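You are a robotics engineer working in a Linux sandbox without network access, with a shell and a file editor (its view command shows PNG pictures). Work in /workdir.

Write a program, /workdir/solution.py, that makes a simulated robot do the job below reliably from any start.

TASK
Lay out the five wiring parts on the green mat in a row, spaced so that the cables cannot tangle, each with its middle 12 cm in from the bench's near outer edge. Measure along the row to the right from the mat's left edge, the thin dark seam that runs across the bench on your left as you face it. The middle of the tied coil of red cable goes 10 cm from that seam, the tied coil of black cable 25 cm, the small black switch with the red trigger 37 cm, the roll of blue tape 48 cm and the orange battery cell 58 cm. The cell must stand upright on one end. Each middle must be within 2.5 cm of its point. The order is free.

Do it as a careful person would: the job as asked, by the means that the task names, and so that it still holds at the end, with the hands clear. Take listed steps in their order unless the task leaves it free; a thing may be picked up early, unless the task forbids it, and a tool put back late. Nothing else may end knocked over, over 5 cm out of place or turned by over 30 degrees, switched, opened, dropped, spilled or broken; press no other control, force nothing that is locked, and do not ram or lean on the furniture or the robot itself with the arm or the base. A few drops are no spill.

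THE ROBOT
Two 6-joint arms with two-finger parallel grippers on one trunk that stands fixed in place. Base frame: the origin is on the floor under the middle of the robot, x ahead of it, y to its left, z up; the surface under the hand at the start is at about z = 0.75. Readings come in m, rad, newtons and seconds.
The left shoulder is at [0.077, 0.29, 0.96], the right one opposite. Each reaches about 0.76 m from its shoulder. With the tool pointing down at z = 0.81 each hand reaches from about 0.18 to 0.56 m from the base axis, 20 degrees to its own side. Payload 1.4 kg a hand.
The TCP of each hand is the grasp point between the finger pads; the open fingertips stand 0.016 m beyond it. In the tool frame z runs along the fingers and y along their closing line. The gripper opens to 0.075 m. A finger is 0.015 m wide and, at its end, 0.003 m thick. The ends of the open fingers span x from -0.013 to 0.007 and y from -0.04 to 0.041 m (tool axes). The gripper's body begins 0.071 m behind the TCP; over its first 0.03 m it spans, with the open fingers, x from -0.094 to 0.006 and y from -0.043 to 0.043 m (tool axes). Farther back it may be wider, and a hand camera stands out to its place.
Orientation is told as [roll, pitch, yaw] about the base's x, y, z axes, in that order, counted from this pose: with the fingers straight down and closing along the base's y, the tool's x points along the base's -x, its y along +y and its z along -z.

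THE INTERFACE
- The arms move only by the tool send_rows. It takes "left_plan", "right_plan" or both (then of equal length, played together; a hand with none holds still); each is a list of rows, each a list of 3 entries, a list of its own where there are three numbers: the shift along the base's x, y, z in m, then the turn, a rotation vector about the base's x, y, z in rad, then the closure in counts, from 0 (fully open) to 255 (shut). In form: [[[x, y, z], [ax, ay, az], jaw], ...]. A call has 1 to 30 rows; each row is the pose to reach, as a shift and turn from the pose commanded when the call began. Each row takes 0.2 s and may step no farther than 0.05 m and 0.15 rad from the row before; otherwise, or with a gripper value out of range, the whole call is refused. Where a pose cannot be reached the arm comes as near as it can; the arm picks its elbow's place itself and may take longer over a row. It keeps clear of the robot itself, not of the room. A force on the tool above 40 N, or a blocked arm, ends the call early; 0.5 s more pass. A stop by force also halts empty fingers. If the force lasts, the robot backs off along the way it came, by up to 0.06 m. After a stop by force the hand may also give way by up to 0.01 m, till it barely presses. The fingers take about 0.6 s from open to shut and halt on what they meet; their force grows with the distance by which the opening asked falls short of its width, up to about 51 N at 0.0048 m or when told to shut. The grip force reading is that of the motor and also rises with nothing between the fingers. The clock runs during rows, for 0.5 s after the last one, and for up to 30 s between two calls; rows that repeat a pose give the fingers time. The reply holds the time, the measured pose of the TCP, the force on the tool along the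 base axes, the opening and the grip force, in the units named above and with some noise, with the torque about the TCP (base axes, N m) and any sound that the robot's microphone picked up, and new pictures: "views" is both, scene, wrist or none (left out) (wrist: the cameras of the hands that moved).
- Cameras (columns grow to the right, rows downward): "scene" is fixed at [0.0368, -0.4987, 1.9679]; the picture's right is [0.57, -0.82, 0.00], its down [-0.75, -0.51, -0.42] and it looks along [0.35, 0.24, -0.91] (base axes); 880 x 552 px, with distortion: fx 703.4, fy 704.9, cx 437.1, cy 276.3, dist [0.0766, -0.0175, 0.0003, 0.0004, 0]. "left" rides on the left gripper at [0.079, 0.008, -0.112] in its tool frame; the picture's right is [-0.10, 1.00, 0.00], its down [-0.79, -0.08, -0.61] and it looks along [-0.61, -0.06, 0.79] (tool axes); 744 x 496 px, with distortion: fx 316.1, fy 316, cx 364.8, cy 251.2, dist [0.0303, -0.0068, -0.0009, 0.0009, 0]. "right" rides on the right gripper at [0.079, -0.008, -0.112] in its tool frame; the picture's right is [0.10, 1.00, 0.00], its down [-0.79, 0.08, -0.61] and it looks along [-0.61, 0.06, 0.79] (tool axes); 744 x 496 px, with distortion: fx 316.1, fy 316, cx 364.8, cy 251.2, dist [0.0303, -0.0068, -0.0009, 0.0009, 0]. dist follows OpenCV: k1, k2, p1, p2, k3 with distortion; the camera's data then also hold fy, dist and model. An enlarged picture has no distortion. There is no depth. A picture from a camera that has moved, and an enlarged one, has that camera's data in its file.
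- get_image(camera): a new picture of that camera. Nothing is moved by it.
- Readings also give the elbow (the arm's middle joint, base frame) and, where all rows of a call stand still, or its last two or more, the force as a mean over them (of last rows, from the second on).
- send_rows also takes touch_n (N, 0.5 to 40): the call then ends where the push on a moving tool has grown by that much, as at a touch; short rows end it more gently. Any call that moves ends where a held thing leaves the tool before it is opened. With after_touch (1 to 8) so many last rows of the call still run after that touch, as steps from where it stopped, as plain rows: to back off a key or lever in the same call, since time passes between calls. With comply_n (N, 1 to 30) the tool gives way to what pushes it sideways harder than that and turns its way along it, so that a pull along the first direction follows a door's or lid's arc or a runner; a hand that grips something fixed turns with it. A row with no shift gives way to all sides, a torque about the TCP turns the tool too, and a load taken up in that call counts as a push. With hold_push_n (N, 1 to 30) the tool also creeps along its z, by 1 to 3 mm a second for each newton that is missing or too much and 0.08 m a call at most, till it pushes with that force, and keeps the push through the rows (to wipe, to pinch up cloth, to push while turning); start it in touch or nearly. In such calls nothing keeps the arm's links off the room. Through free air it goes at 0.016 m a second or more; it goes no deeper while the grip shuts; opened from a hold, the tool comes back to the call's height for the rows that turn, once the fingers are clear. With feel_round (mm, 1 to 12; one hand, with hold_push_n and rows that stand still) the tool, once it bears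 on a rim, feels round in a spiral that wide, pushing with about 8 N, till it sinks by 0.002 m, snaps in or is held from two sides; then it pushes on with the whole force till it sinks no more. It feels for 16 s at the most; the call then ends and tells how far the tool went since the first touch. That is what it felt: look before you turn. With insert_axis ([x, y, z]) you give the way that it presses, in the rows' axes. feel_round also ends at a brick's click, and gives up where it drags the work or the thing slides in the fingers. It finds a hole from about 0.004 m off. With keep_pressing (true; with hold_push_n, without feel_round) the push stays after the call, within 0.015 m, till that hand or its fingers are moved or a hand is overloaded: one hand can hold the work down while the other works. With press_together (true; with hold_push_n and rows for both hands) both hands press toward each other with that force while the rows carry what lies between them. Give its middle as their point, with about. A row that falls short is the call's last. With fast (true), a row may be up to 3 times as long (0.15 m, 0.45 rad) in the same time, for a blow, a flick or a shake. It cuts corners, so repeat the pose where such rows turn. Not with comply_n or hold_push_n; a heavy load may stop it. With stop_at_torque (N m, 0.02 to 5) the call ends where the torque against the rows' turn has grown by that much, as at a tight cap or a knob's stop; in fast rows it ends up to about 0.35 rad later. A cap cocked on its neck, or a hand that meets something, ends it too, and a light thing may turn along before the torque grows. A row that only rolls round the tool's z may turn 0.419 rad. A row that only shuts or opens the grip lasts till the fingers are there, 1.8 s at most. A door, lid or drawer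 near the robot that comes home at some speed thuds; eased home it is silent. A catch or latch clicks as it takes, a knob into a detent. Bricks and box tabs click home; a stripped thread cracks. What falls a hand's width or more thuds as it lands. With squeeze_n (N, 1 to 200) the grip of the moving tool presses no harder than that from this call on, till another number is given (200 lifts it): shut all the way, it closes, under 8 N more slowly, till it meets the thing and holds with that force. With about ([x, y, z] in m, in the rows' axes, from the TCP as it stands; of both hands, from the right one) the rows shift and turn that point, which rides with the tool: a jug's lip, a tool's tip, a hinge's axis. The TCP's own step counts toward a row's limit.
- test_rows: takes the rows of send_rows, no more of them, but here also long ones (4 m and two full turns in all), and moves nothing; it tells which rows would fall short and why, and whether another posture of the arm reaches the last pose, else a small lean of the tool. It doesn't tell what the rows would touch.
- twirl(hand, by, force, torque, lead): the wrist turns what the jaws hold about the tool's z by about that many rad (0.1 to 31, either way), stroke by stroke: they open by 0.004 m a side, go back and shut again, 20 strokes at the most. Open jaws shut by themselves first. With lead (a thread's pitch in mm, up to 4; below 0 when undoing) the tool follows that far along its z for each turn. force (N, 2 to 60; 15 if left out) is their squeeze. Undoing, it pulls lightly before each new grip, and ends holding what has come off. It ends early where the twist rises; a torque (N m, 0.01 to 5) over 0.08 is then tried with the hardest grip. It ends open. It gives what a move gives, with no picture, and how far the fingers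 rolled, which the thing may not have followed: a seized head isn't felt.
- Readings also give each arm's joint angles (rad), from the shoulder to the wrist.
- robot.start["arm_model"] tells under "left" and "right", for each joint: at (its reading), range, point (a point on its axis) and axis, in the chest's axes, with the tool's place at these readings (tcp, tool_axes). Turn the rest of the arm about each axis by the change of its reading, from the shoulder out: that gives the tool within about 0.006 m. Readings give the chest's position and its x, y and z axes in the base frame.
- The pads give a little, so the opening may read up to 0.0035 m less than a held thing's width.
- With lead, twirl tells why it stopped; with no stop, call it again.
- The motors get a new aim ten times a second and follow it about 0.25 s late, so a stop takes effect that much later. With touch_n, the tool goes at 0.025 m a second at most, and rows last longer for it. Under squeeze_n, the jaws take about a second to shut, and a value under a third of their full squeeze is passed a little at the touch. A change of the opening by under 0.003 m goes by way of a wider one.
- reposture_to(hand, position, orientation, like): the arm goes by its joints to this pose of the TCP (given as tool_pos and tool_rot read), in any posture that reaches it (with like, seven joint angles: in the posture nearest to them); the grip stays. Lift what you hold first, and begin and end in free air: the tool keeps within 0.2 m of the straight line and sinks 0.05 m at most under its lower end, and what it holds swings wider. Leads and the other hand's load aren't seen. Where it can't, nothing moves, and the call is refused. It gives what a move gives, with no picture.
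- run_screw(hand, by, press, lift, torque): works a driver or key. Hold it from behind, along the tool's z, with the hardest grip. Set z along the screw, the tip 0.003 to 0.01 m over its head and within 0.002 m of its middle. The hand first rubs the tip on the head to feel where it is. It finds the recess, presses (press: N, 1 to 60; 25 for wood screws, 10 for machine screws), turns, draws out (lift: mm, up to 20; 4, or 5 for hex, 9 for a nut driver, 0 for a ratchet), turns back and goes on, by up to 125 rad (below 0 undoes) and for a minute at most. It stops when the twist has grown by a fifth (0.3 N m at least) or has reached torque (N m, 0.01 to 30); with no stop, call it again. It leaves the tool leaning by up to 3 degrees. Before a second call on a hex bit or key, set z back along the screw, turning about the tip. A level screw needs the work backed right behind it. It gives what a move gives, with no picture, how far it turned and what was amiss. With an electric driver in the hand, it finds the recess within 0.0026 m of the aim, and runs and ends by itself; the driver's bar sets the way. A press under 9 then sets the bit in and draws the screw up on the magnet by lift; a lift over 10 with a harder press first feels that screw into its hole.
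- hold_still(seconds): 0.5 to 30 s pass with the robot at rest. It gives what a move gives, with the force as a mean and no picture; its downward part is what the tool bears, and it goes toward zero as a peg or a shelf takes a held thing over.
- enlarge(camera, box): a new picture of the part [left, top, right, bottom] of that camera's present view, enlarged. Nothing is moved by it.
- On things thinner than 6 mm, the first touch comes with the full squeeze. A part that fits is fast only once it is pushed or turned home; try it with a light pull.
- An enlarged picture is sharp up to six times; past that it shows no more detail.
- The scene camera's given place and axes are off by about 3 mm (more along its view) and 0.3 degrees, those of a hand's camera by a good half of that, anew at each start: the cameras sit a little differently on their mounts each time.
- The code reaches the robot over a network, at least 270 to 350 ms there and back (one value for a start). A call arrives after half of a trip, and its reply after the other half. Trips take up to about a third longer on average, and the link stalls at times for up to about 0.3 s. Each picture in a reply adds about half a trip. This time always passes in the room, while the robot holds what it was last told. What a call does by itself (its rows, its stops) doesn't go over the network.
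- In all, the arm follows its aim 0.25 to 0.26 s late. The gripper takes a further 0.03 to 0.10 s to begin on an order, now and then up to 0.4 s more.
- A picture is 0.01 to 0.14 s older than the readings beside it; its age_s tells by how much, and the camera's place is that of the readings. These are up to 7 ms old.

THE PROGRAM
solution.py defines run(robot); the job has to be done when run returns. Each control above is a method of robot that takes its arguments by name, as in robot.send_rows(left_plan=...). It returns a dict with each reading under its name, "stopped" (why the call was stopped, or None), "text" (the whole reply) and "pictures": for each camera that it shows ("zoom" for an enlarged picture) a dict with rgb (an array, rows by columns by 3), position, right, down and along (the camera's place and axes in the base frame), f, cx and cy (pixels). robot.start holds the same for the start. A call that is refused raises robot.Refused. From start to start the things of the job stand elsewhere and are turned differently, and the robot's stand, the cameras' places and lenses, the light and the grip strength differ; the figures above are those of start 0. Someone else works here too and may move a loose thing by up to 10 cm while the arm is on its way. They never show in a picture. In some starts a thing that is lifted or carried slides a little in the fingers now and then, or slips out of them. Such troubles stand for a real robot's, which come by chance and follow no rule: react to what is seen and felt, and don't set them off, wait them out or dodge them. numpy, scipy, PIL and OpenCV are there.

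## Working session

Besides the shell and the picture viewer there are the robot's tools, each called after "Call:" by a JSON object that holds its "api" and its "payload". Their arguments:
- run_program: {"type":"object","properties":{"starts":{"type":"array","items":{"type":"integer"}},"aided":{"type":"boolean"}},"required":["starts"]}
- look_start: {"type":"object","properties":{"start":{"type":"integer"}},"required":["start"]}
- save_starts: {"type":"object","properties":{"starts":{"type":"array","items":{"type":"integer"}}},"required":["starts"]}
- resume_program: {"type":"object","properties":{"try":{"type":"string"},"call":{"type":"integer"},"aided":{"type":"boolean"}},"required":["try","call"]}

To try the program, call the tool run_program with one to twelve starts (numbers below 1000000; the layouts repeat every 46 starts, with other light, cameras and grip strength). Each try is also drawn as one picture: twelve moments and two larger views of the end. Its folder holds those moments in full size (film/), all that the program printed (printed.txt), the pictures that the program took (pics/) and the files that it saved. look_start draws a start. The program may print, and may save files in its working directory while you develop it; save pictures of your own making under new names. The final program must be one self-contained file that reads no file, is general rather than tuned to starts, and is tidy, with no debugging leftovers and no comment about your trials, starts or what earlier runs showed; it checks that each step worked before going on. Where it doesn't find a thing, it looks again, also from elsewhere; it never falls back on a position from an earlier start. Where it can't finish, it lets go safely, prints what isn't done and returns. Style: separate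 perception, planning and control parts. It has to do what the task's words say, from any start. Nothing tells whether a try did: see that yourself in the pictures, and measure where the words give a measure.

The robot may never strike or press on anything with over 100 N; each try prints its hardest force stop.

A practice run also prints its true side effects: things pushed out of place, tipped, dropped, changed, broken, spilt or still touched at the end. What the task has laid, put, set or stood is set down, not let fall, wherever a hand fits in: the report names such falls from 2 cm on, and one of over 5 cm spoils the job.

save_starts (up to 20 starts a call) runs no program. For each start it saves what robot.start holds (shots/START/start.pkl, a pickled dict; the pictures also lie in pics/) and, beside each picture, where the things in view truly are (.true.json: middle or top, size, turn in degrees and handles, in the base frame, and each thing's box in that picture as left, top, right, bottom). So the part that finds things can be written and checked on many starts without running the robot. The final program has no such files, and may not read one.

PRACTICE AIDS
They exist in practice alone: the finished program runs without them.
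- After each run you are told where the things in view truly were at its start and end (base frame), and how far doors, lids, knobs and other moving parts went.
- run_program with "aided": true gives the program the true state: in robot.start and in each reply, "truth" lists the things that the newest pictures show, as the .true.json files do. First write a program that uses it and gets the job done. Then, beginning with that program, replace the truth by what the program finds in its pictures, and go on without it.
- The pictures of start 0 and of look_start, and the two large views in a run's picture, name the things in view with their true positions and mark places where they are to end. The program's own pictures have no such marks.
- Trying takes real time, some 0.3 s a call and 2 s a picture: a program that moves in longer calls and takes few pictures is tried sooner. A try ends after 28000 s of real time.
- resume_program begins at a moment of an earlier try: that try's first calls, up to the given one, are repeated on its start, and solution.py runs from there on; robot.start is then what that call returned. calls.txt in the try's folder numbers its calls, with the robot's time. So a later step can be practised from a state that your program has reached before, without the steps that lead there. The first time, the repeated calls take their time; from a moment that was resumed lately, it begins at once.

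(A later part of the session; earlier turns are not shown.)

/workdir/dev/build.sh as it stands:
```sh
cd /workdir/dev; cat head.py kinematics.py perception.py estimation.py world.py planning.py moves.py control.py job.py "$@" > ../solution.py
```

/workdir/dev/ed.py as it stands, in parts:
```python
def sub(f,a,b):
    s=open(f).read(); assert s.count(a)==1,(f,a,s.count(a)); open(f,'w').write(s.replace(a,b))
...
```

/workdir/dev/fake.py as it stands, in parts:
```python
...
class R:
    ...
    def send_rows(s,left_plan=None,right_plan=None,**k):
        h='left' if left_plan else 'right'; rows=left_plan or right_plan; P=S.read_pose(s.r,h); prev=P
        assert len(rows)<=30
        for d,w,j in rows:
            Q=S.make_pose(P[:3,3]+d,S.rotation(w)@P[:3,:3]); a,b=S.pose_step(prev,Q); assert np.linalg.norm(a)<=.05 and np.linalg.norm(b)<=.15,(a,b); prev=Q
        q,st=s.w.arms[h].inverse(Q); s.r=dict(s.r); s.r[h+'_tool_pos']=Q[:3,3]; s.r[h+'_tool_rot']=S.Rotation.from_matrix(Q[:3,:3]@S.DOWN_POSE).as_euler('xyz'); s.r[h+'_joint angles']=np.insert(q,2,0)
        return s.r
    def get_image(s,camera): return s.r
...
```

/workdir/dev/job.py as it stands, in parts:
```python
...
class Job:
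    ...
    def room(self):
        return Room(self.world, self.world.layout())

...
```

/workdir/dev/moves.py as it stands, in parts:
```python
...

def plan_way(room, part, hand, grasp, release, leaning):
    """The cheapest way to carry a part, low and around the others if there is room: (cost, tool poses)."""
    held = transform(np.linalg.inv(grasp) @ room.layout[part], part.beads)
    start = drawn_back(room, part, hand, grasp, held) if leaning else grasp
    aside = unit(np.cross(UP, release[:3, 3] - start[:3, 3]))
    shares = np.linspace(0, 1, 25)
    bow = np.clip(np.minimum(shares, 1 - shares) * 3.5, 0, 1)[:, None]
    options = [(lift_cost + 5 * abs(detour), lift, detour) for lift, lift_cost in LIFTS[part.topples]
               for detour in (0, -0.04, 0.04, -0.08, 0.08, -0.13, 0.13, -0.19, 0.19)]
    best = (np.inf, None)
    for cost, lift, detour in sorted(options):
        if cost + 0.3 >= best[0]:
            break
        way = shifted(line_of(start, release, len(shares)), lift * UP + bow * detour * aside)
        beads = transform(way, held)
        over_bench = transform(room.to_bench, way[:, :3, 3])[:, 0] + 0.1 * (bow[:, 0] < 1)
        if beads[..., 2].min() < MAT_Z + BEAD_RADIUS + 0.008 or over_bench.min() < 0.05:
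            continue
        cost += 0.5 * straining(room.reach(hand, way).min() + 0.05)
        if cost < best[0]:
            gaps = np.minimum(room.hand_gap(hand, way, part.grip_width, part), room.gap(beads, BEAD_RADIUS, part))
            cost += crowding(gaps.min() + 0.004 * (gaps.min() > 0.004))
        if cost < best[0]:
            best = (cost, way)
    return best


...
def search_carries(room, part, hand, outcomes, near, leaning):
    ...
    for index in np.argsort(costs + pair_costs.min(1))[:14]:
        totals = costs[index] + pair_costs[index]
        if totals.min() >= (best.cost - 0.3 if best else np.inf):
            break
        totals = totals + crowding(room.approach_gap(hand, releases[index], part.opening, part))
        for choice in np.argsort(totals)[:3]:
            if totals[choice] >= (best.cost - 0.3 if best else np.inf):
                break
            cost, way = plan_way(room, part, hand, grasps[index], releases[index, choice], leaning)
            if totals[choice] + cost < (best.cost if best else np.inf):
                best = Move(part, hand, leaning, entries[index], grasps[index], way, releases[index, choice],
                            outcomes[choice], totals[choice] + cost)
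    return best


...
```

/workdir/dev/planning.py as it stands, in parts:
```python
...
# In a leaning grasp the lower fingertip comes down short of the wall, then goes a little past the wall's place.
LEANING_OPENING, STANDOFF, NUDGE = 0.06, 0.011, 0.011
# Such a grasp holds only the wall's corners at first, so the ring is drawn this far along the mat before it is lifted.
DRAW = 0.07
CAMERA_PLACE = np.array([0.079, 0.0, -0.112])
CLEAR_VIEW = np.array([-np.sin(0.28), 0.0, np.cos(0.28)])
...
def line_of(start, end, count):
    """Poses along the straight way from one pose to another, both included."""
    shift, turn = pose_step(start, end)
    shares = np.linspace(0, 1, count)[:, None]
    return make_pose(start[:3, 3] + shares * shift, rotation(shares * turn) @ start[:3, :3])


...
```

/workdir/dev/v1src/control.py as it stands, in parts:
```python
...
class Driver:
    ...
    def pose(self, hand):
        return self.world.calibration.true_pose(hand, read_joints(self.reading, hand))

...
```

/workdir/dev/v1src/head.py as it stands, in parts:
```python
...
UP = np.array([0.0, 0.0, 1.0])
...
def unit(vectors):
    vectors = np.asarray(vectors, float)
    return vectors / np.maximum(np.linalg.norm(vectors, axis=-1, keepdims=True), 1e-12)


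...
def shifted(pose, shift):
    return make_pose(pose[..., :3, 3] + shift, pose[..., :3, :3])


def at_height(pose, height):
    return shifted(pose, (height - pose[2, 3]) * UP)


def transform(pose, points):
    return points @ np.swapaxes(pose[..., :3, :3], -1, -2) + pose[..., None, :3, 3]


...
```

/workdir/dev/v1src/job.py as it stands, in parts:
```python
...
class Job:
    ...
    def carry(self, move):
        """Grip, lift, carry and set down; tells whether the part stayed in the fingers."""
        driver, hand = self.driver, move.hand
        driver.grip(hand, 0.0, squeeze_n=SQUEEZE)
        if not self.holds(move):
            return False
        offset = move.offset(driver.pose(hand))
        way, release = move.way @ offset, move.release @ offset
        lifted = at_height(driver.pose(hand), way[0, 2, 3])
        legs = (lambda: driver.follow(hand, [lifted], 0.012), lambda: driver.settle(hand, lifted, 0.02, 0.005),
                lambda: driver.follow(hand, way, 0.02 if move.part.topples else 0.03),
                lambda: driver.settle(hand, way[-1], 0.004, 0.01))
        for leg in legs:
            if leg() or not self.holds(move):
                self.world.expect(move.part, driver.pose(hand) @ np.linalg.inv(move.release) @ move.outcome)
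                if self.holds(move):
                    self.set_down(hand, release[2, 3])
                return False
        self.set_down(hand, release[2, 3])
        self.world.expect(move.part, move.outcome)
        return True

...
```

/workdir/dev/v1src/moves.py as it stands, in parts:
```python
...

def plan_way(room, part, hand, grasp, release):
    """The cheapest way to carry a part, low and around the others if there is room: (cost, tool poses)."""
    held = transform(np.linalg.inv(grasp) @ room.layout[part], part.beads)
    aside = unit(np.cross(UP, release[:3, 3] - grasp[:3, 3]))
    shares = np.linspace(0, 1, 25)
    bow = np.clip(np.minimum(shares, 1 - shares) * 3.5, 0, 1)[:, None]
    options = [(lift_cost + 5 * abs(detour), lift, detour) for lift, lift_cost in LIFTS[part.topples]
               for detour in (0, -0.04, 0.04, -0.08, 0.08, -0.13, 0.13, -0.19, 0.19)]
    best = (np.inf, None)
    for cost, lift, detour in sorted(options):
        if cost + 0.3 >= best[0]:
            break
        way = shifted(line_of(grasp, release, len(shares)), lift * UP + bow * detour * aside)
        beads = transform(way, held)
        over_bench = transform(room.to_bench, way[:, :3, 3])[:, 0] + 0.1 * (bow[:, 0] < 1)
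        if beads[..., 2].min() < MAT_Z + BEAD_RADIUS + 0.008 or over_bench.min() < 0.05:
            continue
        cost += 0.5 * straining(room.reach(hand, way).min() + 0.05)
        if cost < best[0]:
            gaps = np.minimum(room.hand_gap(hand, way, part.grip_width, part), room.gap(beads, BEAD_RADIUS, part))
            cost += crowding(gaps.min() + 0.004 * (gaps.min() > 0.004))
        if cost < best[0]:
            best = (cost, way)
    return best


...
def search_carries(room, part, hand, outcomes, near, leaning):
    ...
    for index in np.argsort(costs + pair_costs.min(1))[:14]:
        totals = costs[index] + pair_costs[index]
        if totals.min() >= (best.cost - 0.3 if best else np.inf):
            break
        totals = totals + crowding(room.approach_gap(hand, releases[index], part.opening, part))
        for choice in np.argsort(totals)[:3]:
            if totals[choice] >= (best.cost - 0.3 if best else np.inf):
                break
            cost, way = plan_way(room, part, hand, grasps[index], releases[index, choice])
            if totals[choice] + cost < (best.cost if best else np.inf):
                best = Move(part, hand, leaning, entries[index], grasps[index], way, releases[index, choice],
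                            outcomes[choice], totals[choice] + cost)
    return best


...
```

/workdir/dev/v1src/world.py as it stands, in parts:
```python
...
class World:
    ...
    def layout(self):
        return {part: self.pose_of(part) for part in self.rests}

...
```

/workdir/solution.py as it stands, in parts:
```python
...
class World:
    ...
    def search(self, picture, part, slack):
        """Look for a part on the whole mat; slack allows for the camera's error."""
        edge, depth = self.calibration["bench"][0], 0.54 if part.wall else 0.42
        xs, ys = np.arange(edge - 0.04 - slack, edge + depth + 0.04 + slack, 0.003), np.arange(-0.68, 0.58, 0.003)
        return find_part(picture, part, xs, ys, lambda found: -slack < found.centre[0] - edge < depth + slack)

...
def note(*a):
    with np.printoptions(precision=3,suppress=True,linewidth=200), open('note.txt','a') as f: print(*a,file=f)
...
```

```bash
cd /workdir; cat > dev/callof.py <<'E'
import sys,re
for run in sys.argv[1:]:
    d='/workdir/runs/'+run; L=open(d+'/note.txt').read().split('\n')
    C=[l.split()[0] for l in open(d+'/calls.txt') if 'send_rows' in l]
    n=0; lean=False
    for l in L:
        if l.startswith('APPROACHED'): lean='LEAN' in l; what=l[11:60]
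        if l.startswith('   send'):
            n+=1
            if lean and 'squeeze_n' in l: print(run,'call',C[n-1],what,re.search(r' w (\S+)',l).group(1))
E
python3 dev/callof.py 047_start154 047_start16 028_start191 027_start53 023_start108 023_start145 028_start154
cat > dev/probe3.py <<'E'
import numpy as np
from scipy.spatial.transform import Rotation
def show(robot,H,tag,s):
    r=robot.get_image(camera=H)
    print(tag,s[H+'_tool_pos'],s[H+'_grip_width'],s[H+'_contact_force'],(s.get('stopped') or '')[20:60],[(t['centre'],t.get('tilt')) for t in r['truth'] if 'hank' in t['name'] and t['size'][0]<0.12])
def run(robot):
    s=robot.start; H='left' if s['left_tool_pos'][0]>s['right_tool_pos'][0] else 'right'
    z=(Rotation.from_euler('xyz',s[H+'_tool_rot']).as_matrix()@np.diag([-1,1,-1.]))[:,2]
    d=-z*[1,1,0]; d/=np.linalg.norm(d); up=np.array([0,0,1.])
    send=lambda rows,**k: robot.send_rows(**{H+'_plan':[[list(map(float,r)),[0,0,0],255] for r in rows]},views='none',**k)
    for tag,step,n in PLAN:
        s=send([(d*step[0]+up*step[1])*(i+1)/n for i in range(n)]); show(robot,H,tag,s)
E
(cat dev/probe3.py; echo "PLAN=[('lift',(0,0.025),3),('lift2',(0,0.02),3)]") > solution.py
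```

```text
047_start154 call 103 black coil left LEAN cost 4.0 tilt 45 lean -44 li 0.0258
047_start154 call 144 tape right LEAN cost 4.7 tilt 37 lean -36 lift 25 0.0247
047_start16 call 107 black coil left LEAN cost 4.0 tilt 45 lean -44 li 0.0308
028_start191 call 127 black coil left LEAN cost 4.1 tilt 45 lean -44 li 0.0304
027_start53 call 15 black coil left LEAN cost 3.9 tilt 45 lean -44 li 0.0304
023_start108 call 97 tape right LEAN cost 4.0 tilt 30 lean -30 lift 25 0.0194
023_start108 call 120 black coil left LEAN cost 4.2 tilt 45 lean -44 li 0.0298
023_start145 call 104 black coil left LEAN cost 4.0 tilt 45 lean -44 li 0.0
023_start145 call 134 black coil left LEAN cost 6.3 tilt 51 lean 50 lif 0.0
028_start154 call 120 black coil left LEAN cost 4.5 tilt 47 lean -46 li 0.0285
```

Call:
{"api": "resume_program", "payload": {"try": "031_start30", "call": 114, "aided": true}}

```text
start 30: the program ran to its end; ended at 237 s after 4 calls; force stops 0; side effects: hank is still touched; picture: runs/048_start30/film.png
truly, at the start (base frame, m): trigger switch middle [0.373, -0.439, 0.76], turned -66.0 degrees; yellow line second back mat top [0.6, -0.216, 0.75], turned 90.0 degrees; lithium cell middle [0.401, -0.224, 0.782], turned 27.0 degrees; tied cable hank middle [0.584, 0.228, 0.765], turned 90.0 degrees; tied cable hank middle [0.678, -0.069, 0.765], turned 90.0 degrees; masking tape middle [0.631, -0.273, 0.76], turned -45.0 degrees; switch trigger middle [0.39, -0.468, 0.76], slid to -0.0 (shut 0.0, open 0.007)
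truly, at the end (base frame, m): trigger switch middle [0.472, 0.0, 0.759], turned -61.0 degrees; yellow line second back mat top [0.6, -0.216, 0.75], turned 90.0 degrees; lithium cell middle [0.477, -0.21, 0.782], turned 27.0 degrees; tied cable hank middle [0.477, 0.263, 0.765], turned 78.0 degrees; tied cable hank middle [0.748, -0.053, 0.777], turned 103.0 degrees; masking tape middle [0.473, -0.117, 0.76], turned -47.0 degrees; controller board middle [0.74, 0.171, 0.795], turned 95.0 degrees; controller board middle [0.74, 0.172, 0.777], turned 92.0 degrees; switch trigger middle [0.491, -0.028, 0.759], slid to -0.0 (shut 0.0, open 0.007); controller board middle [0.74, 0.171, 0.759], turned 88.0 degrees; housing shell middle [1.02, 0.003, 0.77], turned 88.0 degrees; controller board middle [0.74, 0.256, 0.777], turned 87.0 degrees; controller board middle [0.74, 0.258, 0.759], turned 93.0 degrees; housing shell middle [1.031, -0.137, 0.77], turned 88.0 degrees; controller board middle [0.8, 0.257, 0.777], turned 91.0 degrees; controller board middle [0.8, 0.258, 0.759], turned 89.0 degrees
truly, parts that move: switch trigger slides from 0 (shut) to 7 (open) mm: -0 at the start, -0 to -0 on the way, -0 at the end
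lift [0.7151, -0.0524, 0.7833] 0.0206 [2.1, 1.3, -0.4]  [([0.752, -0.052, 0.775], 19)]
lift2 [0.7109, -0.0543, 0.7855] 0.0196 [6.1, 1.9, -3.1]  [([0.748, -0.053, 0.777], 23)]
```

```bash
cd /workdir; (cat dev/probe3.py; echo "PLAN=[('lift',(0,0.025),3),('lift2',(0,0.02),3),('lift3',(0,0.02),2),('lift4',(0,0.02),2),('back',(0.15,0),6)]") > solution.py
```

```text
(no output)
```

Call:
{"api": "resume_program", "payload": {"try": "031_start30", "call": 114, "aided": true}}

```text
start 30: the program ran to its end; ended at 243 s after 10 calls; force stops 0; side effects: hank is still touched; picture: runs/049_start30/film.png
truly, at the start (base frame, m): trigger switch middle [0.373, -0.439, 0.76], turned -66.0 degrees; yellow line second back mat top [0.6, -0.216, 0.75], turned 90.0 degrees; lithium cell middle [0.401, -0.224, 0.782], turned 27.0 degrees; tied cable hank middle [0.584, 0.228, 0.765], turned 90.0 degrees; tied cable hank middle [0.678, -0.069, 0.765], turned 90.0 degrees; masking tape middle [0.631, -0.273, 0.76], turned -45.0 degrees; switch trigger middle [0.39, -0.468, 0.76], slid to -0.0 (shut 0.0, open 0.007)
truly, at the end (base frame, m): yellow line second back mat top [0.6, -0.216, 0.75], turned 90.0 degrees; lithium cell middle [0.477, -0.21, 0.782], turned 27.0 degrees; tied cable hank middle [0.477, 0.263, 0.765], turned 78.0 degrees; tied cable hank middle [0.592, -0.082, 0.811], turned 103.0 degrees; masking tape middle [0.473, -0.117, 0.76], turned -47.0 degrees; switch trigger middle [0.491, -0.028, 0.759], slid to -0.0 (shut 0.0, open 0.007); controller board middle [0.74, 0.171, 0.795], turned 95.0 degrees; controller board middle [0.74, 0.172, 0.777], turned 92.0 degrees; controller board middle [0.74, 0.171, 0.759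], turned 88.0 degrees; green harness wire middle [0.485, 0.555, 0.752]; controller board middle [0.74, 0.256, 0.777], turned 87.0 degrees; controller board middle [0.74, 0.258, 0.759], turned 93.0 degrees; controller board middle [0.8, 0.257, 0.777], turned 91.0 degrees; controller board middle [0.8, 0.258, 0.759], turned 89.0 degrees
truly, parts that move: switch trigger slides from 0 (shut) to 7 (open) mm: -0 at the start, -0 to -0 on the way, -0 at the end
lift [0.7151, -0.0524, 0.7833] 0.0206 [2.1, 1.3, -0.4]  [([0.752, -0.052, 0.775], 19)]
lift2 [0.7105, -0.0541, 0.7853] 0.0196 [3.3, 0.9, -2.7]  [([0.747, -0.053, 0.777], 23)]
lift3 [0.7021, -0.0579, 0.7881] 0.0194 [5.2, 1.6, -4.1]  [([0.738, -0.058, 0.777], 20)]
lift4 [0.7025, -0.0582, 0.8098] 0.0194 [-6.0, -2.2, -2.5]  [([0.739, -0.057, 0.799], 20)]
back [0.5565, -0.0804, 0.8203] 0.0194 [6.5, 0.8, -4.2]  [([0.592, -0.082, 0.811], 20)]
```

Call:
{"api": "resume_program", "payload": {"try": "047_start154", "call": 103, "aided": true}}

```text
start 154: the program ran to its end; ended at 228 s after 10 calls; force stops 0; side effects: none; picture: runs/050_start154/film.png
truly, at the start (base frame, m): trigger switch middle [0.528, -0.042, 0.759], turned 172.0 degrees; yellow line second back mat top [0.6, -0.216, 0.75], turned 90.0 degrees; lithium cell middle [0.585, 0.098, 0.782], turned 95.0 degrees; tied cable hank middle [0.589, 0.348, 0.765], turned 90.0 degrees; tied cable hank middle [0.758, 0.126, 0.765], turned 90.0 degrees; masking tape middle [0.702, -0.115, 0.76], turned -125.0 degrees; switch trigger middle [0.495, -0.04, 0.759], slid to -0.0 (shut 0.0, open 0.007); green harness wire middle [0.485, 0.555, 0.752]; green harness wire middle [0.611, 0.465, 0.752]
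truly, at the end (base frame, m): trigger switch middle [0.474, 0.001, 0.759], turned 179.0 degrees; yellow line second back mat top [0.6, -0.216, 0.75], turned 90.0 degrees; lithium cell middle [0.469, -0.214, 0.782], turned 96.0 degrees; tied cable hank middle [0.471, 0.263, 0.765], turned 78.0 degrees; tied cable hank middle [0.743, 0.13, 0.765], turned 92.0 degrees; masking tape middle [0.75, -0.149, 0.76], turned -132.0 degrees; switch trigger middle [0.44, -0.001, 0.759], slid to -0.0 (shut 0.0, open 0.007); controller board middle [0.785, 0.36, 0.795], turned 95.0 degrees; controller board middle [0.785, 0.361, 0.777], turned 92.0 degrees; controller board middle [0.785, 0.36, 0.759], turned 88.0 degrees; controller board middle [0.845, 0.361, 0.794], turned 88.0 degrees; controller board middle [0.845, 0.363, 0.776], turned 91.0 degrees; controller board middle [0.845, 0.36, 0.759], turned 93.0 degrees; green harness wire middle [0.611, 0.465, 0.752]; controller board middle [0.785, 0.445, 0.777], turned 87.0 degrees; controller board middle [0.785, 0.447, 0.759], turned 93.0 degrees
truly, parts that move: switch trigger slides from 0 (shut) to 7 (open) mm: -0 at the start, -0 to -0 on the way, -0 at the end
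lift [0.7408, 0.1222, 0.7789] 0.0224 [9.6, -2.4, 0.1]  [([0.772, 0.125, 0.775], 18)]
lift2 [0.7355, 0.1236, 0.7818] 0.0194 [-2.7, -0.2, -0.4]  [([0.767, 0.127, 0.78], 31)]
lift3 [0.7283, 0.1273, 0.7837] 0.019 [-0.9, -0.6, -3.8]  [([0.759, 0.13, 0.779], 29)]
lift4 [0.7256, 0.1292, 0.7965] 0.019 [-8.4, 1.6, -2.4]  [([0.756, 0.131, 0.792], 27)]
back [0.6144, 0.1505, 0.8238] 0.0008 [-2.7, 0.2, 0.6] ft hand): the held thing left the tool;  [([0.743, 0.13, 0.765], 0)]
```

```bash
cd /workdir; cat > solution.py <<'E'
import numpy as np
def run(robot):
    s=robot.start
    print('P',s['t'],*[(k,s['right_'+k]) for k in ('tool_pos','tool_rot','grip_width','grasp_force','contact_force')],s.get('stopped'))
    r=robot.get_image(camera='right')
    print('T',[(t['centre'],t.get('yaw'),t.get('tilt')) for t in r['truth'] if 'hank' in t['name']])
E
ls runs/031_start30
```

```text
calls.txt
film
film.png
pics
printed.txt
solution.py
```

Call:
{"api": "resume_program", "payload": {"try": "031_start30", "call": 115, "aided": true}}

```text
start 30: the program ran to its end; ended at 235 s after 1 calls; force stops 0; side effects: hank is still touched; picture: runs/051_start30/film.png
truly, at the start (base frame, m): trigger switch middle [0.373, -0.439, 0.76], turned -66.0 degrees; yellow line second back mat top [0.6, -0.216, 0.75], turned 90.0 degrees; lithium cell middle [0.401, -0.224, 0.782], turned 27.0 degrees; tied cable hank middle [0.584, 0.228, 0.765], turned 90.0 degrees; tied cable hank middle [0.678, -0.069, 0.765], turned 90.0 degrees; masking tape middle [0.631, -0.273, 0.76], turned -45.0 degrees; switch trigger middle [0.39, -0.468, 0.76], slid to -0.0 (shut 0.0, open 0.007)
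truly, at the end (base frame, m): trigger switch middle [0.472, 0.0, 0.759], turned -61.0 degrees; yellow line second back mat top [0.6, -0.216, 0.75], turned 90.0 degrees; lithium cell middle [0.477, -0.21, 0.782], turned 27.0 degrees; tied cable hank middle [0.477, 0.263, 0.765], turned 78.0 degrees; tied cable hank middle [0.762, -0.049, 0.765], turned 104.0 degrees; masking tape middle [0.473, -0.117, 0.76], turned -47.0 degrees; controller board middle [0.74, 0.171, 0.795], turned 95.0 degrees; controller board middle [0.74, 0.172, 0.777], turned 92.0 degrees; controller board middle [0.74, 0.171, 0.759], turned 88.0 degrees; switch trigger middle [0.491, -0.028, 0.759], slid to -0.0 (shut 0.0, open 0.007); housing shell middle [1.02, 0.003, 0.77], turned 88.0 degrees; controller board middle [0.74, 0.256, 0.777], turned 87.0 degrees; controller board middle [0.74, 0.258, 0.759], turned 93.0 degrees; housing shell middle [1.031, -0.137, 0.77], turned 88.0 degrees; controller board middle [0.8, 0.257, 0.777], turned 91.0 degrees; controller board middle [0.8, 0.258, 0.759], turned 89.0 degrees
truly, parts that move: switch trigger slides from 0 (shut) to 7 (open) mm: -0 at the start, -0 to -0 on the way, -0 at the end
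P 234.0 ('tool_pos', [0.7167, -0.0508, 0.7886]) ('tool_rot', [0.808, -0.042, -1.384]) ('grip_width', 0.0) ('grasp_force', 0.0) ('contact_force', [8.2, 2.5, -1.4]) None
T [([0.477, 0.263, 0.765], 78.0, 0), ([0.762, -0.049, 0.765], 104.0, 0)]
```

```bash
cd /workdir; (cat dev/probe3.py; echo "PLAN=[('diag',(0.03,0.025),4),('lift2',(0,0.03),3),('lift3',(0,0.02),2),('back',(0.15,0),6)]") > solution.py
```

```text
(no output)
```

Call:
{"api": "resume_program", "payload": {"try": "031_start30", "call": 114, "aided": true}}

```text
start 30: the program ran to its end; ended at 241 s after 8 calls; force stops 0; side effects: hank is still touched; picture: runs/052_start30/film.png
truly, at the start (base frame, m): trigger switch middle [0.373, -0.439, 0.76], turned -66.0 degrees; yellow line second back mat top [0.6, -0.216, 0.75], turned 90.0 degrees; lithium cell middle [0.401, -0.224, 0.782], turned 27.0 degrees; tied cable hank middle [0.584, 0.228, 0.765], turned 90.0 degrees; tied cable hank middle [0.678, -0.069, 0.765], turned 90.0 degrees; masking tape middle [0.631, -0.273, 0.76], turned -45.0 degrees; switch trigger middle [0.39, -0.468, 0.76], slid to -0.0 (shut 0.0, open 0.007)
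truly, at the end (base frame, m): yellow line second back mat top [0.6, -0.216, 0.75], turned 90.0 degrees; lithium cell middle [0.477, -0.21, 0.782], turned 27.0 degrees; tied cable hank middle [0.477, 0.263, 0.765], turned 78.0 degrees; tied cable hank middle [0.563, -0.087, 0.804], turned 102.0 degrees; masking tape middle [0.473, -0.117, 0.76], turned -47.0 degrees; switch trigger middle [0.491, -0.028, 0.759], slid to -0.0 (shut 0.0, open 0.007); controller board middle [0.74, 0.171, 0.795], turned 95.0 degrees; controller board middle [0.74, 0.172, 0.777], turned 92.0 degrees; controller board middle [0.74, 0.171, 0.759], turned 88.0 degrees; green harness wire middle [0.485, 0.555, 0.752]; controller board middle [0.74, 0.256, 0.777], turned 87.0 degrees; controller board middle [0.74, 0.258, 0.759], turned 93.0 degrees; controller board middle [0.8, 0.257, 0.777], turned 91.0 degrees; controller board middle [0.8, 0.258, 0.759], turned 89.0 degrees
truly, parts that move: switch trigger slides from 0 (shut) to 7 (open) mm: -0 at the start, -0 to -0 on the way, -0 at the end
diag [0.6895, -0.057, 0.7839] 0.019 [12.7, 4.6, -3.5]  [([0.727, -0.06, 0.78], 32)]
lift2 [0.6761, -0.0627, 0.7858] 0.0188 [3.5, 0.7, -3.7]  [([0.713, -0.066, 0.779], 27)]
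lift3 [0.6732, -0.0641, 0.8007] 0.0188 [-0.5, -0.6, -3.4]  [([0.709, -0.067, 0.793], 26)]
back [0.5279, -0.0853, 0.8106] 0.0188 [7.6, 2.6, -4.9]  [([0.563, -0.087, 0.804], 27)]
```

Call:
{"api": "resume_program", "payload": {"try": "047_start154", "call": 103, "aided": true}}

```text
start 154: the program ran to its end; ended at 226 s after 8 calls; force stops 0; side effects: hank is still touched; picture: runs/053_start154/film.png
truly, at the start (base frame, m): trigger switch middle [0.528, -0.042, 0.759], turned 172.0 degrees; yellow line second back mat top [0.6, -0.216, 0.75], turned 90.0 degrees; lithium cell middle [0.585, 0.098, 0.782], turned 95.0 degrees; tied cable hank middle [0.589, 0.348, 0.765], turned 90.0 degrees; tied cable hank middle [0.758, 0.126, 0.765], turned 90.0 degrees; masking tape middle [0.702, -0.115, 0.76], turned -125.0 degrees; switch trigger middle [0.495, -0.04, 0.759], slid to -0.0 (shut 0.0, open 0.007); green harness wire middle [0.485, 0.555, 0.752]; green harness wire middle [0.611, 0.465, 0.752]
truly, at the end (base frame, m): trigger switch middle [0.474, 0.001, 0.759], turned 179.0 degrees; yellow line second back mat top [0.6, -0.216, 0.75], turned 90.0 degrees; lithium cell middle [0.469, -0.214, 0.782], turned 96.0 degrees; tied cable hank middle [0.471, 0.263, 0.765], turned 78.0 degrees; tied cable hank middle [0.584, 0.163, 0.802], turned 94.0 degrees; masking tape middle [0.75, -0.149, 0.76], turned -132.0 degrees; switch trigger middle [0.44, -0.001, 0.759], slid to -0.0 (shut 0.0, open 0.007); controller board middle [0.785, 0.36, 0.795], turned 95.0 degrees; controller board middle [0.785, 0.361, 0.777], turned 92.0 degrees; controller board middle [0.785, 0.36, 0.759], turned 88.0 degrees; green harness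 wire middle [0.611, 0.465, 0.752]; controller board middle [0.845, 0.361, 0.794], turned 88.0 degrees; controller board middle [0.845, 0.363, 0.776], turned 91.0 degrees; controller board middle [0.845, 0.36, 0.759], turned 93.0 degrees; controller board middle [0.785, 0.445, 0.777], turned 87.0 degrees; controller board middle [0.785, 0.447, 0.759], turned 93.0 degrees
truly, parts that move: switch trigger slides from 0 (shut) to 7 (open) mm: -0 at the start, -0 to -0 on the way, -0 at the end
diag [0.7167, 0.1286, 0.7807] 0.0186 [12.4, -3.3, -2.0]  [([0.749, 0.131, 0.782], 37)]
lift2 [0.7021, 0.1322, 0.783] 0.0186 [9.6, -2.8, -4.2]  [([0.734, 0.135, 0.781], 32)]
lift3 [0.6978, 0.1336, 0.7949] 0.0186 [6.1, -2.0, -4.1]  [([0.729, 0.136, 0.791], 31)]
back [0.5524, 0.1626, 0.8031] 0.0186 [6.3, -1.2, -4.0]  [([0.584, 0.163, 0.802], 31)]
```

Call:
{"api": "resume_program", "payload": {"try": "047_start16", "call": 107, "aided": true}}

```text
start 16: the program ran to its end; ended at 235 s after 8 calls; force stops 0; side effects: hank is still touched; picture: runs/054_start16/film.png
truly, at the start (base frame, m): trigger switch middle [0.528, -0.042, 0.759], turned 172.0 degrees; yellow line second back mat top [0.6, -0.216, 0.75], turned 90.0 degrees; lithium cell middle [0.585, 0.098, 0.782], turned 95.0 degrees; tied cable hank middle [0.589, 0.348, 0.765], turned 90.0 degrees; tied cable hank middle [0.758, 0.126, 0.765], turned 90.0 degrees; masking tape middle [0.702, -0.115, 0.76], turned -125.0 degrees; switch trigger middle [0.495, -0.04, 0.759], slid to -0.0 (shut 0.0, open 0.007)
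truly, at the end (base frame, m): trigger switch middle [0.476, 0.0, 0.759], turned 179.0 degrees; yellow line second back mat top [0.6, -0.216, 0.75], turned 90.0 degrees; lithium cell middle [0.468, -0.212, 0.782], turned 96.0 degrees; tied cable hank middle [0.473, 0.263, 0.765], turned 88.0 degrees; tied cable hank middle [0.584, 0.163, 0.802], turned 92.0 degrees; masking tape middle [0.47, -0.113, 0.76], turned -127.0 degrees; switch trigger middle [0.443, -0.002, 0.759], slid to -0.0 (shut 0.0, open 0.007); controller board middle [0.785, 0.36, 0.795], turned 95.0 degrees; controller board middle [0.785, 0.361, 0.777], turned 92.0 degrees; controller board middle [0.785, 0.36, 0.759], turned 88.0 degrees; green harness wire middle [0.611, 0.465, 0.752]; controller board middle [0.845, 0.361, 0.794], turned 88.0 degrees; controller board middle [0.845, 0.363, 0.776], turned 91.0 degrees; controller board middle [0.845, 0.36, 0.759], turned 93.0 degrees; controller board middle [0.785, 0.445, 0.777], turned 87.0 degrees; controller board middle [0.785, 0.447, 0.759], turned 93.0 degrees
truly, parts that move: switch trigger slides from 0 (shut) to 7 (open) mm: -0 at the start, -0 to -0 on the way, -0 at the end
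diag [0.7159, 0.1235, 0.7812] 0.0193 [13.6, -2.7, -3.8]  [([0.749, 0.13, 0.781], 34)]
lift2 [0.701, 0.129, 0.783] 0.019 [9.1, -2.5, -4.1]  [([0.733, 0.134, 0.78], 30)]
lift3 [0.6979, 0.13, 0.7988] 0.019 [7.4, -1.1, -4.0]  [([0.73, 0.136, 0.795], 29)]
back [0.5519, 0.1576, 0.8044] 0.019 [5.0, -0.7, -4.0]  [([0.584, 0.163, 0.802], 29)]
```

```bash
cd /workdir/dev; cp v1src/{planning,moves,job}.py .; PYTHONPATH=. python3 - <<'E'
from ed import sub
sub('moves.py','''def plan_way(room, part, hand, grasp, release):
    """The cheapest way to carry a part, low and around the others if there is room: (cost, tool poses)."""
    held = transform(np.linalg.inv(grasp) @ room.layout[part], part.beads)
    aside = unit(np.cross(UP, release[:3, 3] - grasp[:3, 3]))
''','''def plan_way(room, part, hand, grasp, release, leaning):
    """The cheapest way to carry a part, low and around the others if there is room: (cost, tool poses)."""
    held = transform(np.linalg.inv(grasp) @ room.layout[part], part.beads)
    start = shifted(grasp, -DRAW * leaning * unit(grasp[:3, 2] * [1, 1, 0]))
    aside = unit(np.cross(UP, release[:3, 3] - start[:3, 3]))
''')
sub('moves.py','line_of(grasp, release, len(shares))','line_of(start, release, len(shares))')
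sub('moves.py','plan_way(room, part, hand, grasps[index], releases[index, choice])','plan_way(room, part, hand, grasps[index], releases[index, choice], leaning)')
sub('planning.py','''LEANING_OPENING, STANDOFF, NUDGE = 0.06, 0.011, 0.011
''','''LEANING_OPENING, STANDOFF, NUDGE = 0.06, 0.011, 0.011
# Such a grasp holds only the wall's corners at first. Drawing back while lifting turns the wall flat between the pads.
DRAW = 0.03
''')
sub('job.py','''        lifted = at_height(driver.pose(hand), way[0, 2, 3])
''','''        lifted = way[0] if move.leaning else at_height(driver.pose(hand), way[0, 2, 3])
''')
E
cat > chk2.py <<'E'
import sys,glob,re,os,numpy as np
D={'red':.10,'black':.25,'switch':.37,'tape':.48,'cell':.58}
for d in sorted(glob.glob(f'/workdir/runs/{sys.argv[1]}_start*')):
    L=open(d+'/note.txt').read().split('\n'); i=max(k for k,l in enumerate(L) if l.startswith('EST'))
    b=np.array(re.findall(r'\[([^\]]*)\]',L[i])[1].split(),float); out={}
    for l in L[i+1:]:
        if '| true' in l:
            n=l.split()[0]; t=l.split('| true')[1]; p=np.array(re.search(r'\[([^\]]*)\]',t).group(1).split(),float)
            out[n]=(np.hypot(p[0]-b[0]-.12,p[1]-b[1]+D[n])*1000,t.split()[-1])
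    print(os.path.basename(d),'n',len(out),'worst %.0f'%max(v[0] for v in out.values()),'tilts',[v[1] for v in out.values() if v[1]!='0'])
E
python3 chk2.py 047; sh build.sh dbg.py; cd ..; python3 -c "exec(open('solution.py').read())" && echo ok; awk 'length>120' dev/{planning,moves,job}.py
```

```text
047_start11 n 5 worst 10 tilts []
047_start154 n 5 worst 208 tilts ['180']
047_start16 n 5 worst 6 tilts []
047_start17 n 5 worst 9 tilts []
047_start191 n 5 worst 5 tilts []
047_start30 n 5 worst 9 tilts []
047_start7 n 5 worst 16 tilts []
047_start76 n 5 worst 9 tilts []
ok
```

Call:
{"api": "run_program", "payload": {"starts": [154,30,191,200,237,246,108,145], "aided": true}}

```text
start 154: the program ran to its end; ended at 304 s after 150 calls; force stops 0; side effects: none; picture: runs/055_start154/film.png
truly, at the start (base frame, m): trigger switch middle [0.528, -0.042, 0.759], turned 172.0 degrees; yellow line second back mat top [0.6, -0.216, 0.75], turned 90.0 degrees; lithium cell middle [0.585, 0.098, 0.782], turned 95.0 degrees; tied cable hank middle [0.589, 0.348, 0.765], turned 90.0 degrees; tied cable hank middle [0.758, 0.126, 0.765], turned 90.0 degrees; masking tape middle [0.702, -0.115, 0.76], turned -125.0 degrees; switch trigger middle [0.495, -0.04, 0.759], slid to -0.0 (shut 0.0, open 0.007); green harness wire middle [0.485, 0.555, 0.752]; green harness wire middle [0.611, 0.465, 0.752]
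truly, at the end (base frame, m): trigger switch middle [0.474, 0.0, 0.759], turned 179.0 degrees; yellow line second back mat top [0.6, -0.216, 0.75], turned 90.0 degrees; lithium cell middle [0.47, -0.212, 0.782], turned 95.0 degrees; tied cable hank middle [0.475, 0.258, 0.765], turned 86.0 degrees; tied cable hank middle [0.477, 0.111, 0.765], turned 33.0 degrees; masking tape middle [0.466, -0.118, 0.76], turned -134.0 degrees; green harness wire middle [0.485, 0.555, 0.752]
truly, parts that move: switch trigger slides from 0 (shut) to 7 (open) mm: -0 at the start, -0 to -0 on the way, -0 at the end
All five parts are at their points.

start 30: the program ran to its end; ended at 251 s after 126 calls; force stops 0; side effects: none; picture: runs/055_start30/film.png
truly, at the start (base frame, m): trigger switch middle [0.373, -0.439, 0.76], turned -66.0 degrees; yellow line second back mat top [0.6, -0.216, 0.75], turned 90.0 degrees; lithium cell middle [0.401, -0.224, 0.782], turned 27.0 degrees; tied cable hank middle [0.584, 0.228, 0.765], turned 90.0 degrees; tied cable hank middle [0.678, -0.069, 0.765], turned 90.0 degrees; masking tape middle [0.631, -0.273, 0.76], turned -45.0 degrees; switch trigger middle [0.39, -0.468, 0.76], slid to -0.0 (shut 0.0, open 0.007)
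truly, at the end (base frame, m): trigger switch middle [0.471, -0.001, 0.759], turned -62.0 degrees; yellow line second back mat top [0.6, -0.216, 0.75], turned 90.0 degrees; lithium cell middle [0.478, -0.211, 0.782], turned 27.0 degrees; tied cable hank middle [0.474, 0.267, 0.765], turned 90.0 degrees; tied cable hank middle [0.476, 0.124, 0.765], turned 135.0 degrees; masking tape middle [0.468, -0.111, 0.76], turned -46.0 degrees; green harness wire middle [0.485, 0.555, 0.752]
truly, parts that move: switch trigger slides from 0 (shut) to 7 (open) mm: -0 at the start, -0 to -0 on the way, -0 at the end
All five parts are at their points.

start 191: the program ran to its end; ended at 286 s after 141 calls; force stops 0; side effects: none; picture: runs/055_start191/film.png
truly, at the start (base frame, m): trigger switch middle [0.368, -0.141, 0.759], turned 13.0 degrees; yellow line second back mat top [0.55, -0.266, 0.75], turned 90.0 degrees; lithium cell middle [0.364, -0.081, 0.782], turned -91.0 degrees; tied cable hank middle [0.511, 0.279, 0.765], turned 90.0 degrees; tied cable hank middle [0.746, 0.045, 0.765], turned 90.0 degrees; masking tape middle [0.587, -0.007, 0.76], turned 29.0 degrees; switch trigger middle [0.399, -0.13, 0.759], slid to -0.0 (shut 0.0, open 0.007); green harness wire middle [0.561, 0.415, 0.752]; green harness wire middle [0.435, 0.505, 0.752]; controller board middle [0.69, 0.279, 0.795], turned 95.0 degrees
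truly, at the end (base frame, m): trigger switch middle [0.424, -0.055, 0.759], turned 13.0 degrees; yellow line second back mat top [0.55, -0.266, 0.75], turned 90.0 degrees; lithium cell middle [0.427, -0.262, 0.782], turned -92.0 degrees; tied cable hank middle [0.426, 0.209, 0.765], turned 88.0 degrees; tied cable hank middle [0.428, 0.06, 0.765], turned 44.0 degrees; masking tape middle [0.42, -0.165, 0.76], turned 38.0 degrees; green harness wire middle [0.435, 0.505, 0.752]
truly, parts that move: switch trigger slides from 0 (shut) to 7 (open) mm: -0 at the start, -0 to -0 on the way, -0 at the end
All five parts are at their points.

start 200: the program ran to its end; ended at 278 s after 142 calls; force stops 0; side effects: none; picture: runs/055_start200/film.png
truly, at the start (base frame, m): trigger switch middle [0.528, -0.042, 0.759], turned 172.0 degrees; yellow line second back mat top [0.6, -0.216, 0.75], turned 90.0 degrees; lithium cell middle [0.585, 0.098, 0.782], turned 95.0 degrees; tied cable hank middle [0.589, 0.348, 0.765], turned 90.0 degrees; tied cable hank middle [0.758, 0.126, 0.765], turned 90.0 degrees; masking tape middle [0.702, -0.115, 0.76], turned -125.0 degrees; switch trigger middle [0.495, -0.04, 0.759], slid to -0.0 (shut 0.0, open 0.007)
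truly, at the end (base frame, m): trigger switch middle [0.474, 0.0, 0.759], turned -180.0 degrees; yellow line second back mat top [0.6, -0.216, 0.75], turned 90.0 degrees; lithium cell middle [0.471, -0.214, 0.782], turned 96.0 degrees; tied cable hank middle [0.474, 0.266, 0.765], turned 92.0 degrees; tied cable hank middle [0.473, 0.11, 0.765], turned 33.0 degrees; masking tape middle [0.472, -0.111, 0.76], turned -148.0 degrees; green harness wire middle [0.485, 0.554, 0.752]
truly, parts that move: switch trigger slides from 0 (shut) to 7 (open) mm: -0 at the start, -0 to -0 on the way, -0 at the end
All five parts are at their points.

start 237: the program ran to its end; ended at 281 s after 146 calls; force stops 0; side effects: none; picture: runs/055_start237/film.png
truly, at the start (base frame, m): trigger switch middle [0.368, -0.141, 0.759], turned 13.0 degrees; yellow line second back mat top [0.55, -0.266, 0.75], turned 90.0 degrees; lithium cell middle [0.364, -0.081, 0.782], turned -91.0 degrees; tied cable hank middle [0.511, 0.279, 0.765], turned 90.0 degrees; tied cable hank middle [0.746, 0.045, 0.765], turned 90.0 degrees; masking tape middle [0.587, -0.007, 0.76], turned 29.0 degrees; switch trigger middle [0.399, -0.131, 0.759], slid to -0.0 (shut 0.0, open 0.007); controller board middle [0.69, 0.279, 0.795], turned 95.0 degrees; green harness wire middle [0.561, 0.415, 0.752]
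truly, at the end (base frame, m): trigger switch middle [0.422, -0.056, 0.759], turned 0.0 degrees; yellow line second back mat top [0.55, -0.266, 0.75], turned 90.0 degrees; lithium cell middle [0.425, -0.267, 0.782], turned -91.0 degrees; tied cable hank middle [0.42, 0.21, 0.765], turned 86.0 degrees; tied cable hank middle [0.419, 0.062, 0.765], turned 54.0 degrees; masking tape middle [0.419, -0.17, 0.76], turned 24.0 degrees; green harness wire middle [0.435, 0.504, 0.752]
truly, parts that move: switch trigger slides from 0 (shut) to 7 (open) mm: -0 at the start, -0 to -0 on the way, -0 at the end
All five parts are at their points.

start 246: the program ran to its end; ended at 293 s after 154 calls; force stops 1, the hardest at 40 N; side effects: none; picture: runs/055_start246/film.png
truly, at the start (base frame, m): trigger switch middle [0.528, -0.042, 0.759], turned 172.0 degrees; yellow line second back mat top [0.6, -0.216, 0.75], turned 90.0 degrees; lithium cell middle [0.585, 0.098, 0.782], turned 95.0 degrees; tied cable hank middle [0.589, 0.348, 0.765], turned 90.0 degrees; tied cable hank middle [0.758, 0.126, 0.765], turned 90.0 degrees; masking tape middle [0.702, -0.115, 0.76], turned -125.0 degrees; switch trigger middle [0.495, -0.04, 0.759], slid to -0.0 (shut 0.0, open 0.007)
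truly, at the end (base frame, m): trigger switch middle [0.473, -0.001, 0.759], turned 178.0 degrees; yellow line second back mat top [0.6, -0.216, 0.75], turned 90.0 degrees; lithium cell middle [0.468, -0.21, 0.782], turned 95.0 degrees; tied cable hank middle [0.477, 0.258, 0.765], turned 86.0 degrees; tied cable hank middle [0.475, 0.113, 0.765], turned 32.0 degrees; masking tape middle [0.468, -0.114, 0.76], turned -132.0 degrees; green harness wire middle [0.485, 0.555, 0.752]
truly, parts that move: switch trigger slides from 0 (shut) to 7 (open) mm: -0 at the start, -0 to -0 on the way, -0 at the end
All five parts are at their points.

start 108: the program ran to its end; ended at 263 s after 134 calls; force stops 1, the hardest at 40 N; side effects: none; picture: runs/055_start108/film.png
truly, at the start (base frame, m): trigger switch middle [0.528, -0.042, 0.759], turned 172.0 degrees; yellow line second back mat top [0.6, -0.216, 0.75], turned 90.0 degrees; lithium cell middle [0.585, 0.098, 0.782], turned 95.0 degrees; tied cable hank middle [0.589, 0.348, 0.765], turned 90.0 degrees; tied cable hank middle [0.758, 0.126, 0.765], turned 90.0 degrees; masking tape middle [0.702, -0.115, 0.76], turned -125.0 degrees; switch trigger middle [0.495, -0.04, 0.759], slid to -0.0 (shut 0.0, open 0.007); green harness wire middle [0.485, 0.554, 0.752]; green harness wire middle [0.611, 0.465, 0.752]
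truly, at the end (base frame, m): trigger switch middle [0.471, -0.002, 0.759], turned 180.0 degrees; yellow line second back mat top [0.6, -0.216, 0.75], turned 90.0 degrees; lithium cell middle [0.47, -0.212, 0.782], turned 96.0 degrees; tied cable hank middle [0.472, 0.26, 0.765], turned 86.0 degrees; tied cable hank middle [0.479, 0.105, 0.765], turned 77.0 degrees; masking tape middle [0.477, -0.111, 0.76], turned -120.0 degrees; green harness wire middle [0.485, 0.554, 0.752]
truly, parts that move: switch trigger slides from 0 (shut) to 7 (open) mm: -0 at the start, -0 to -0 on the way, -0 at the end
All five parts are at their points.

start 145: the program ran to its end; ended at 344 s after 173 calls; force stops 0; side effects: none; picture: runs/055_start145/film.png
truly, at the start (base frame, m): trigger switch middle [0.368, -0.141, 0.759], turned 13.0 degrees; yellow line second back mat top [0.55, -0.266, 0.75], turned 90.0 degrees; lithium cell middle [0.364, -0.081, 0.782], turned -91.0 degrees; tied cable hank middle [0.511, 0.279, 0.765], turned 90.0 degrees; tied cable hank middle [0.746, 0.045, 0.765], turned 90.0 degrees; masking tape middle [0.587, -0.007, 0.76], turned 29.0 degrees; switch trigger middle [0.399, -0.13, 0.759], slid to -0.0 (shut 0.0, open 0.007); green harness wire middle [0.561, 0.415, 0.752]; controller board middle [0.69, 0.279, 0.795], turned 95.0 degrees
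truly, at the end (base frame, m): trigger switch middle [0.423, -0.053, 0.759], turned 14.0 degrees; yellow line second back mat top [0.55, -0.266, 0.75], turned 90.0 degrees; lithium cell middle [0.426, -0.258, 0.782], turned -91.0 degrees; tied cable hank middle [0.421, 0.214, 0.765], turned 87.0 degrees; tied cable hank middle [0.426, 0.056, 0.765], turned 46.0 degrees; masking tape middle [0.419, -0.167, 0.76], turned 30.0 degrees; green harness wire middle [0.435, 0.505, 0.752]
truly, parts that move: switch trigger slides from 0 (shut) to 7 (open) mm: -0 at the start, -0 to -0 on the way, -0 at the end
All five parts are at their points.
```

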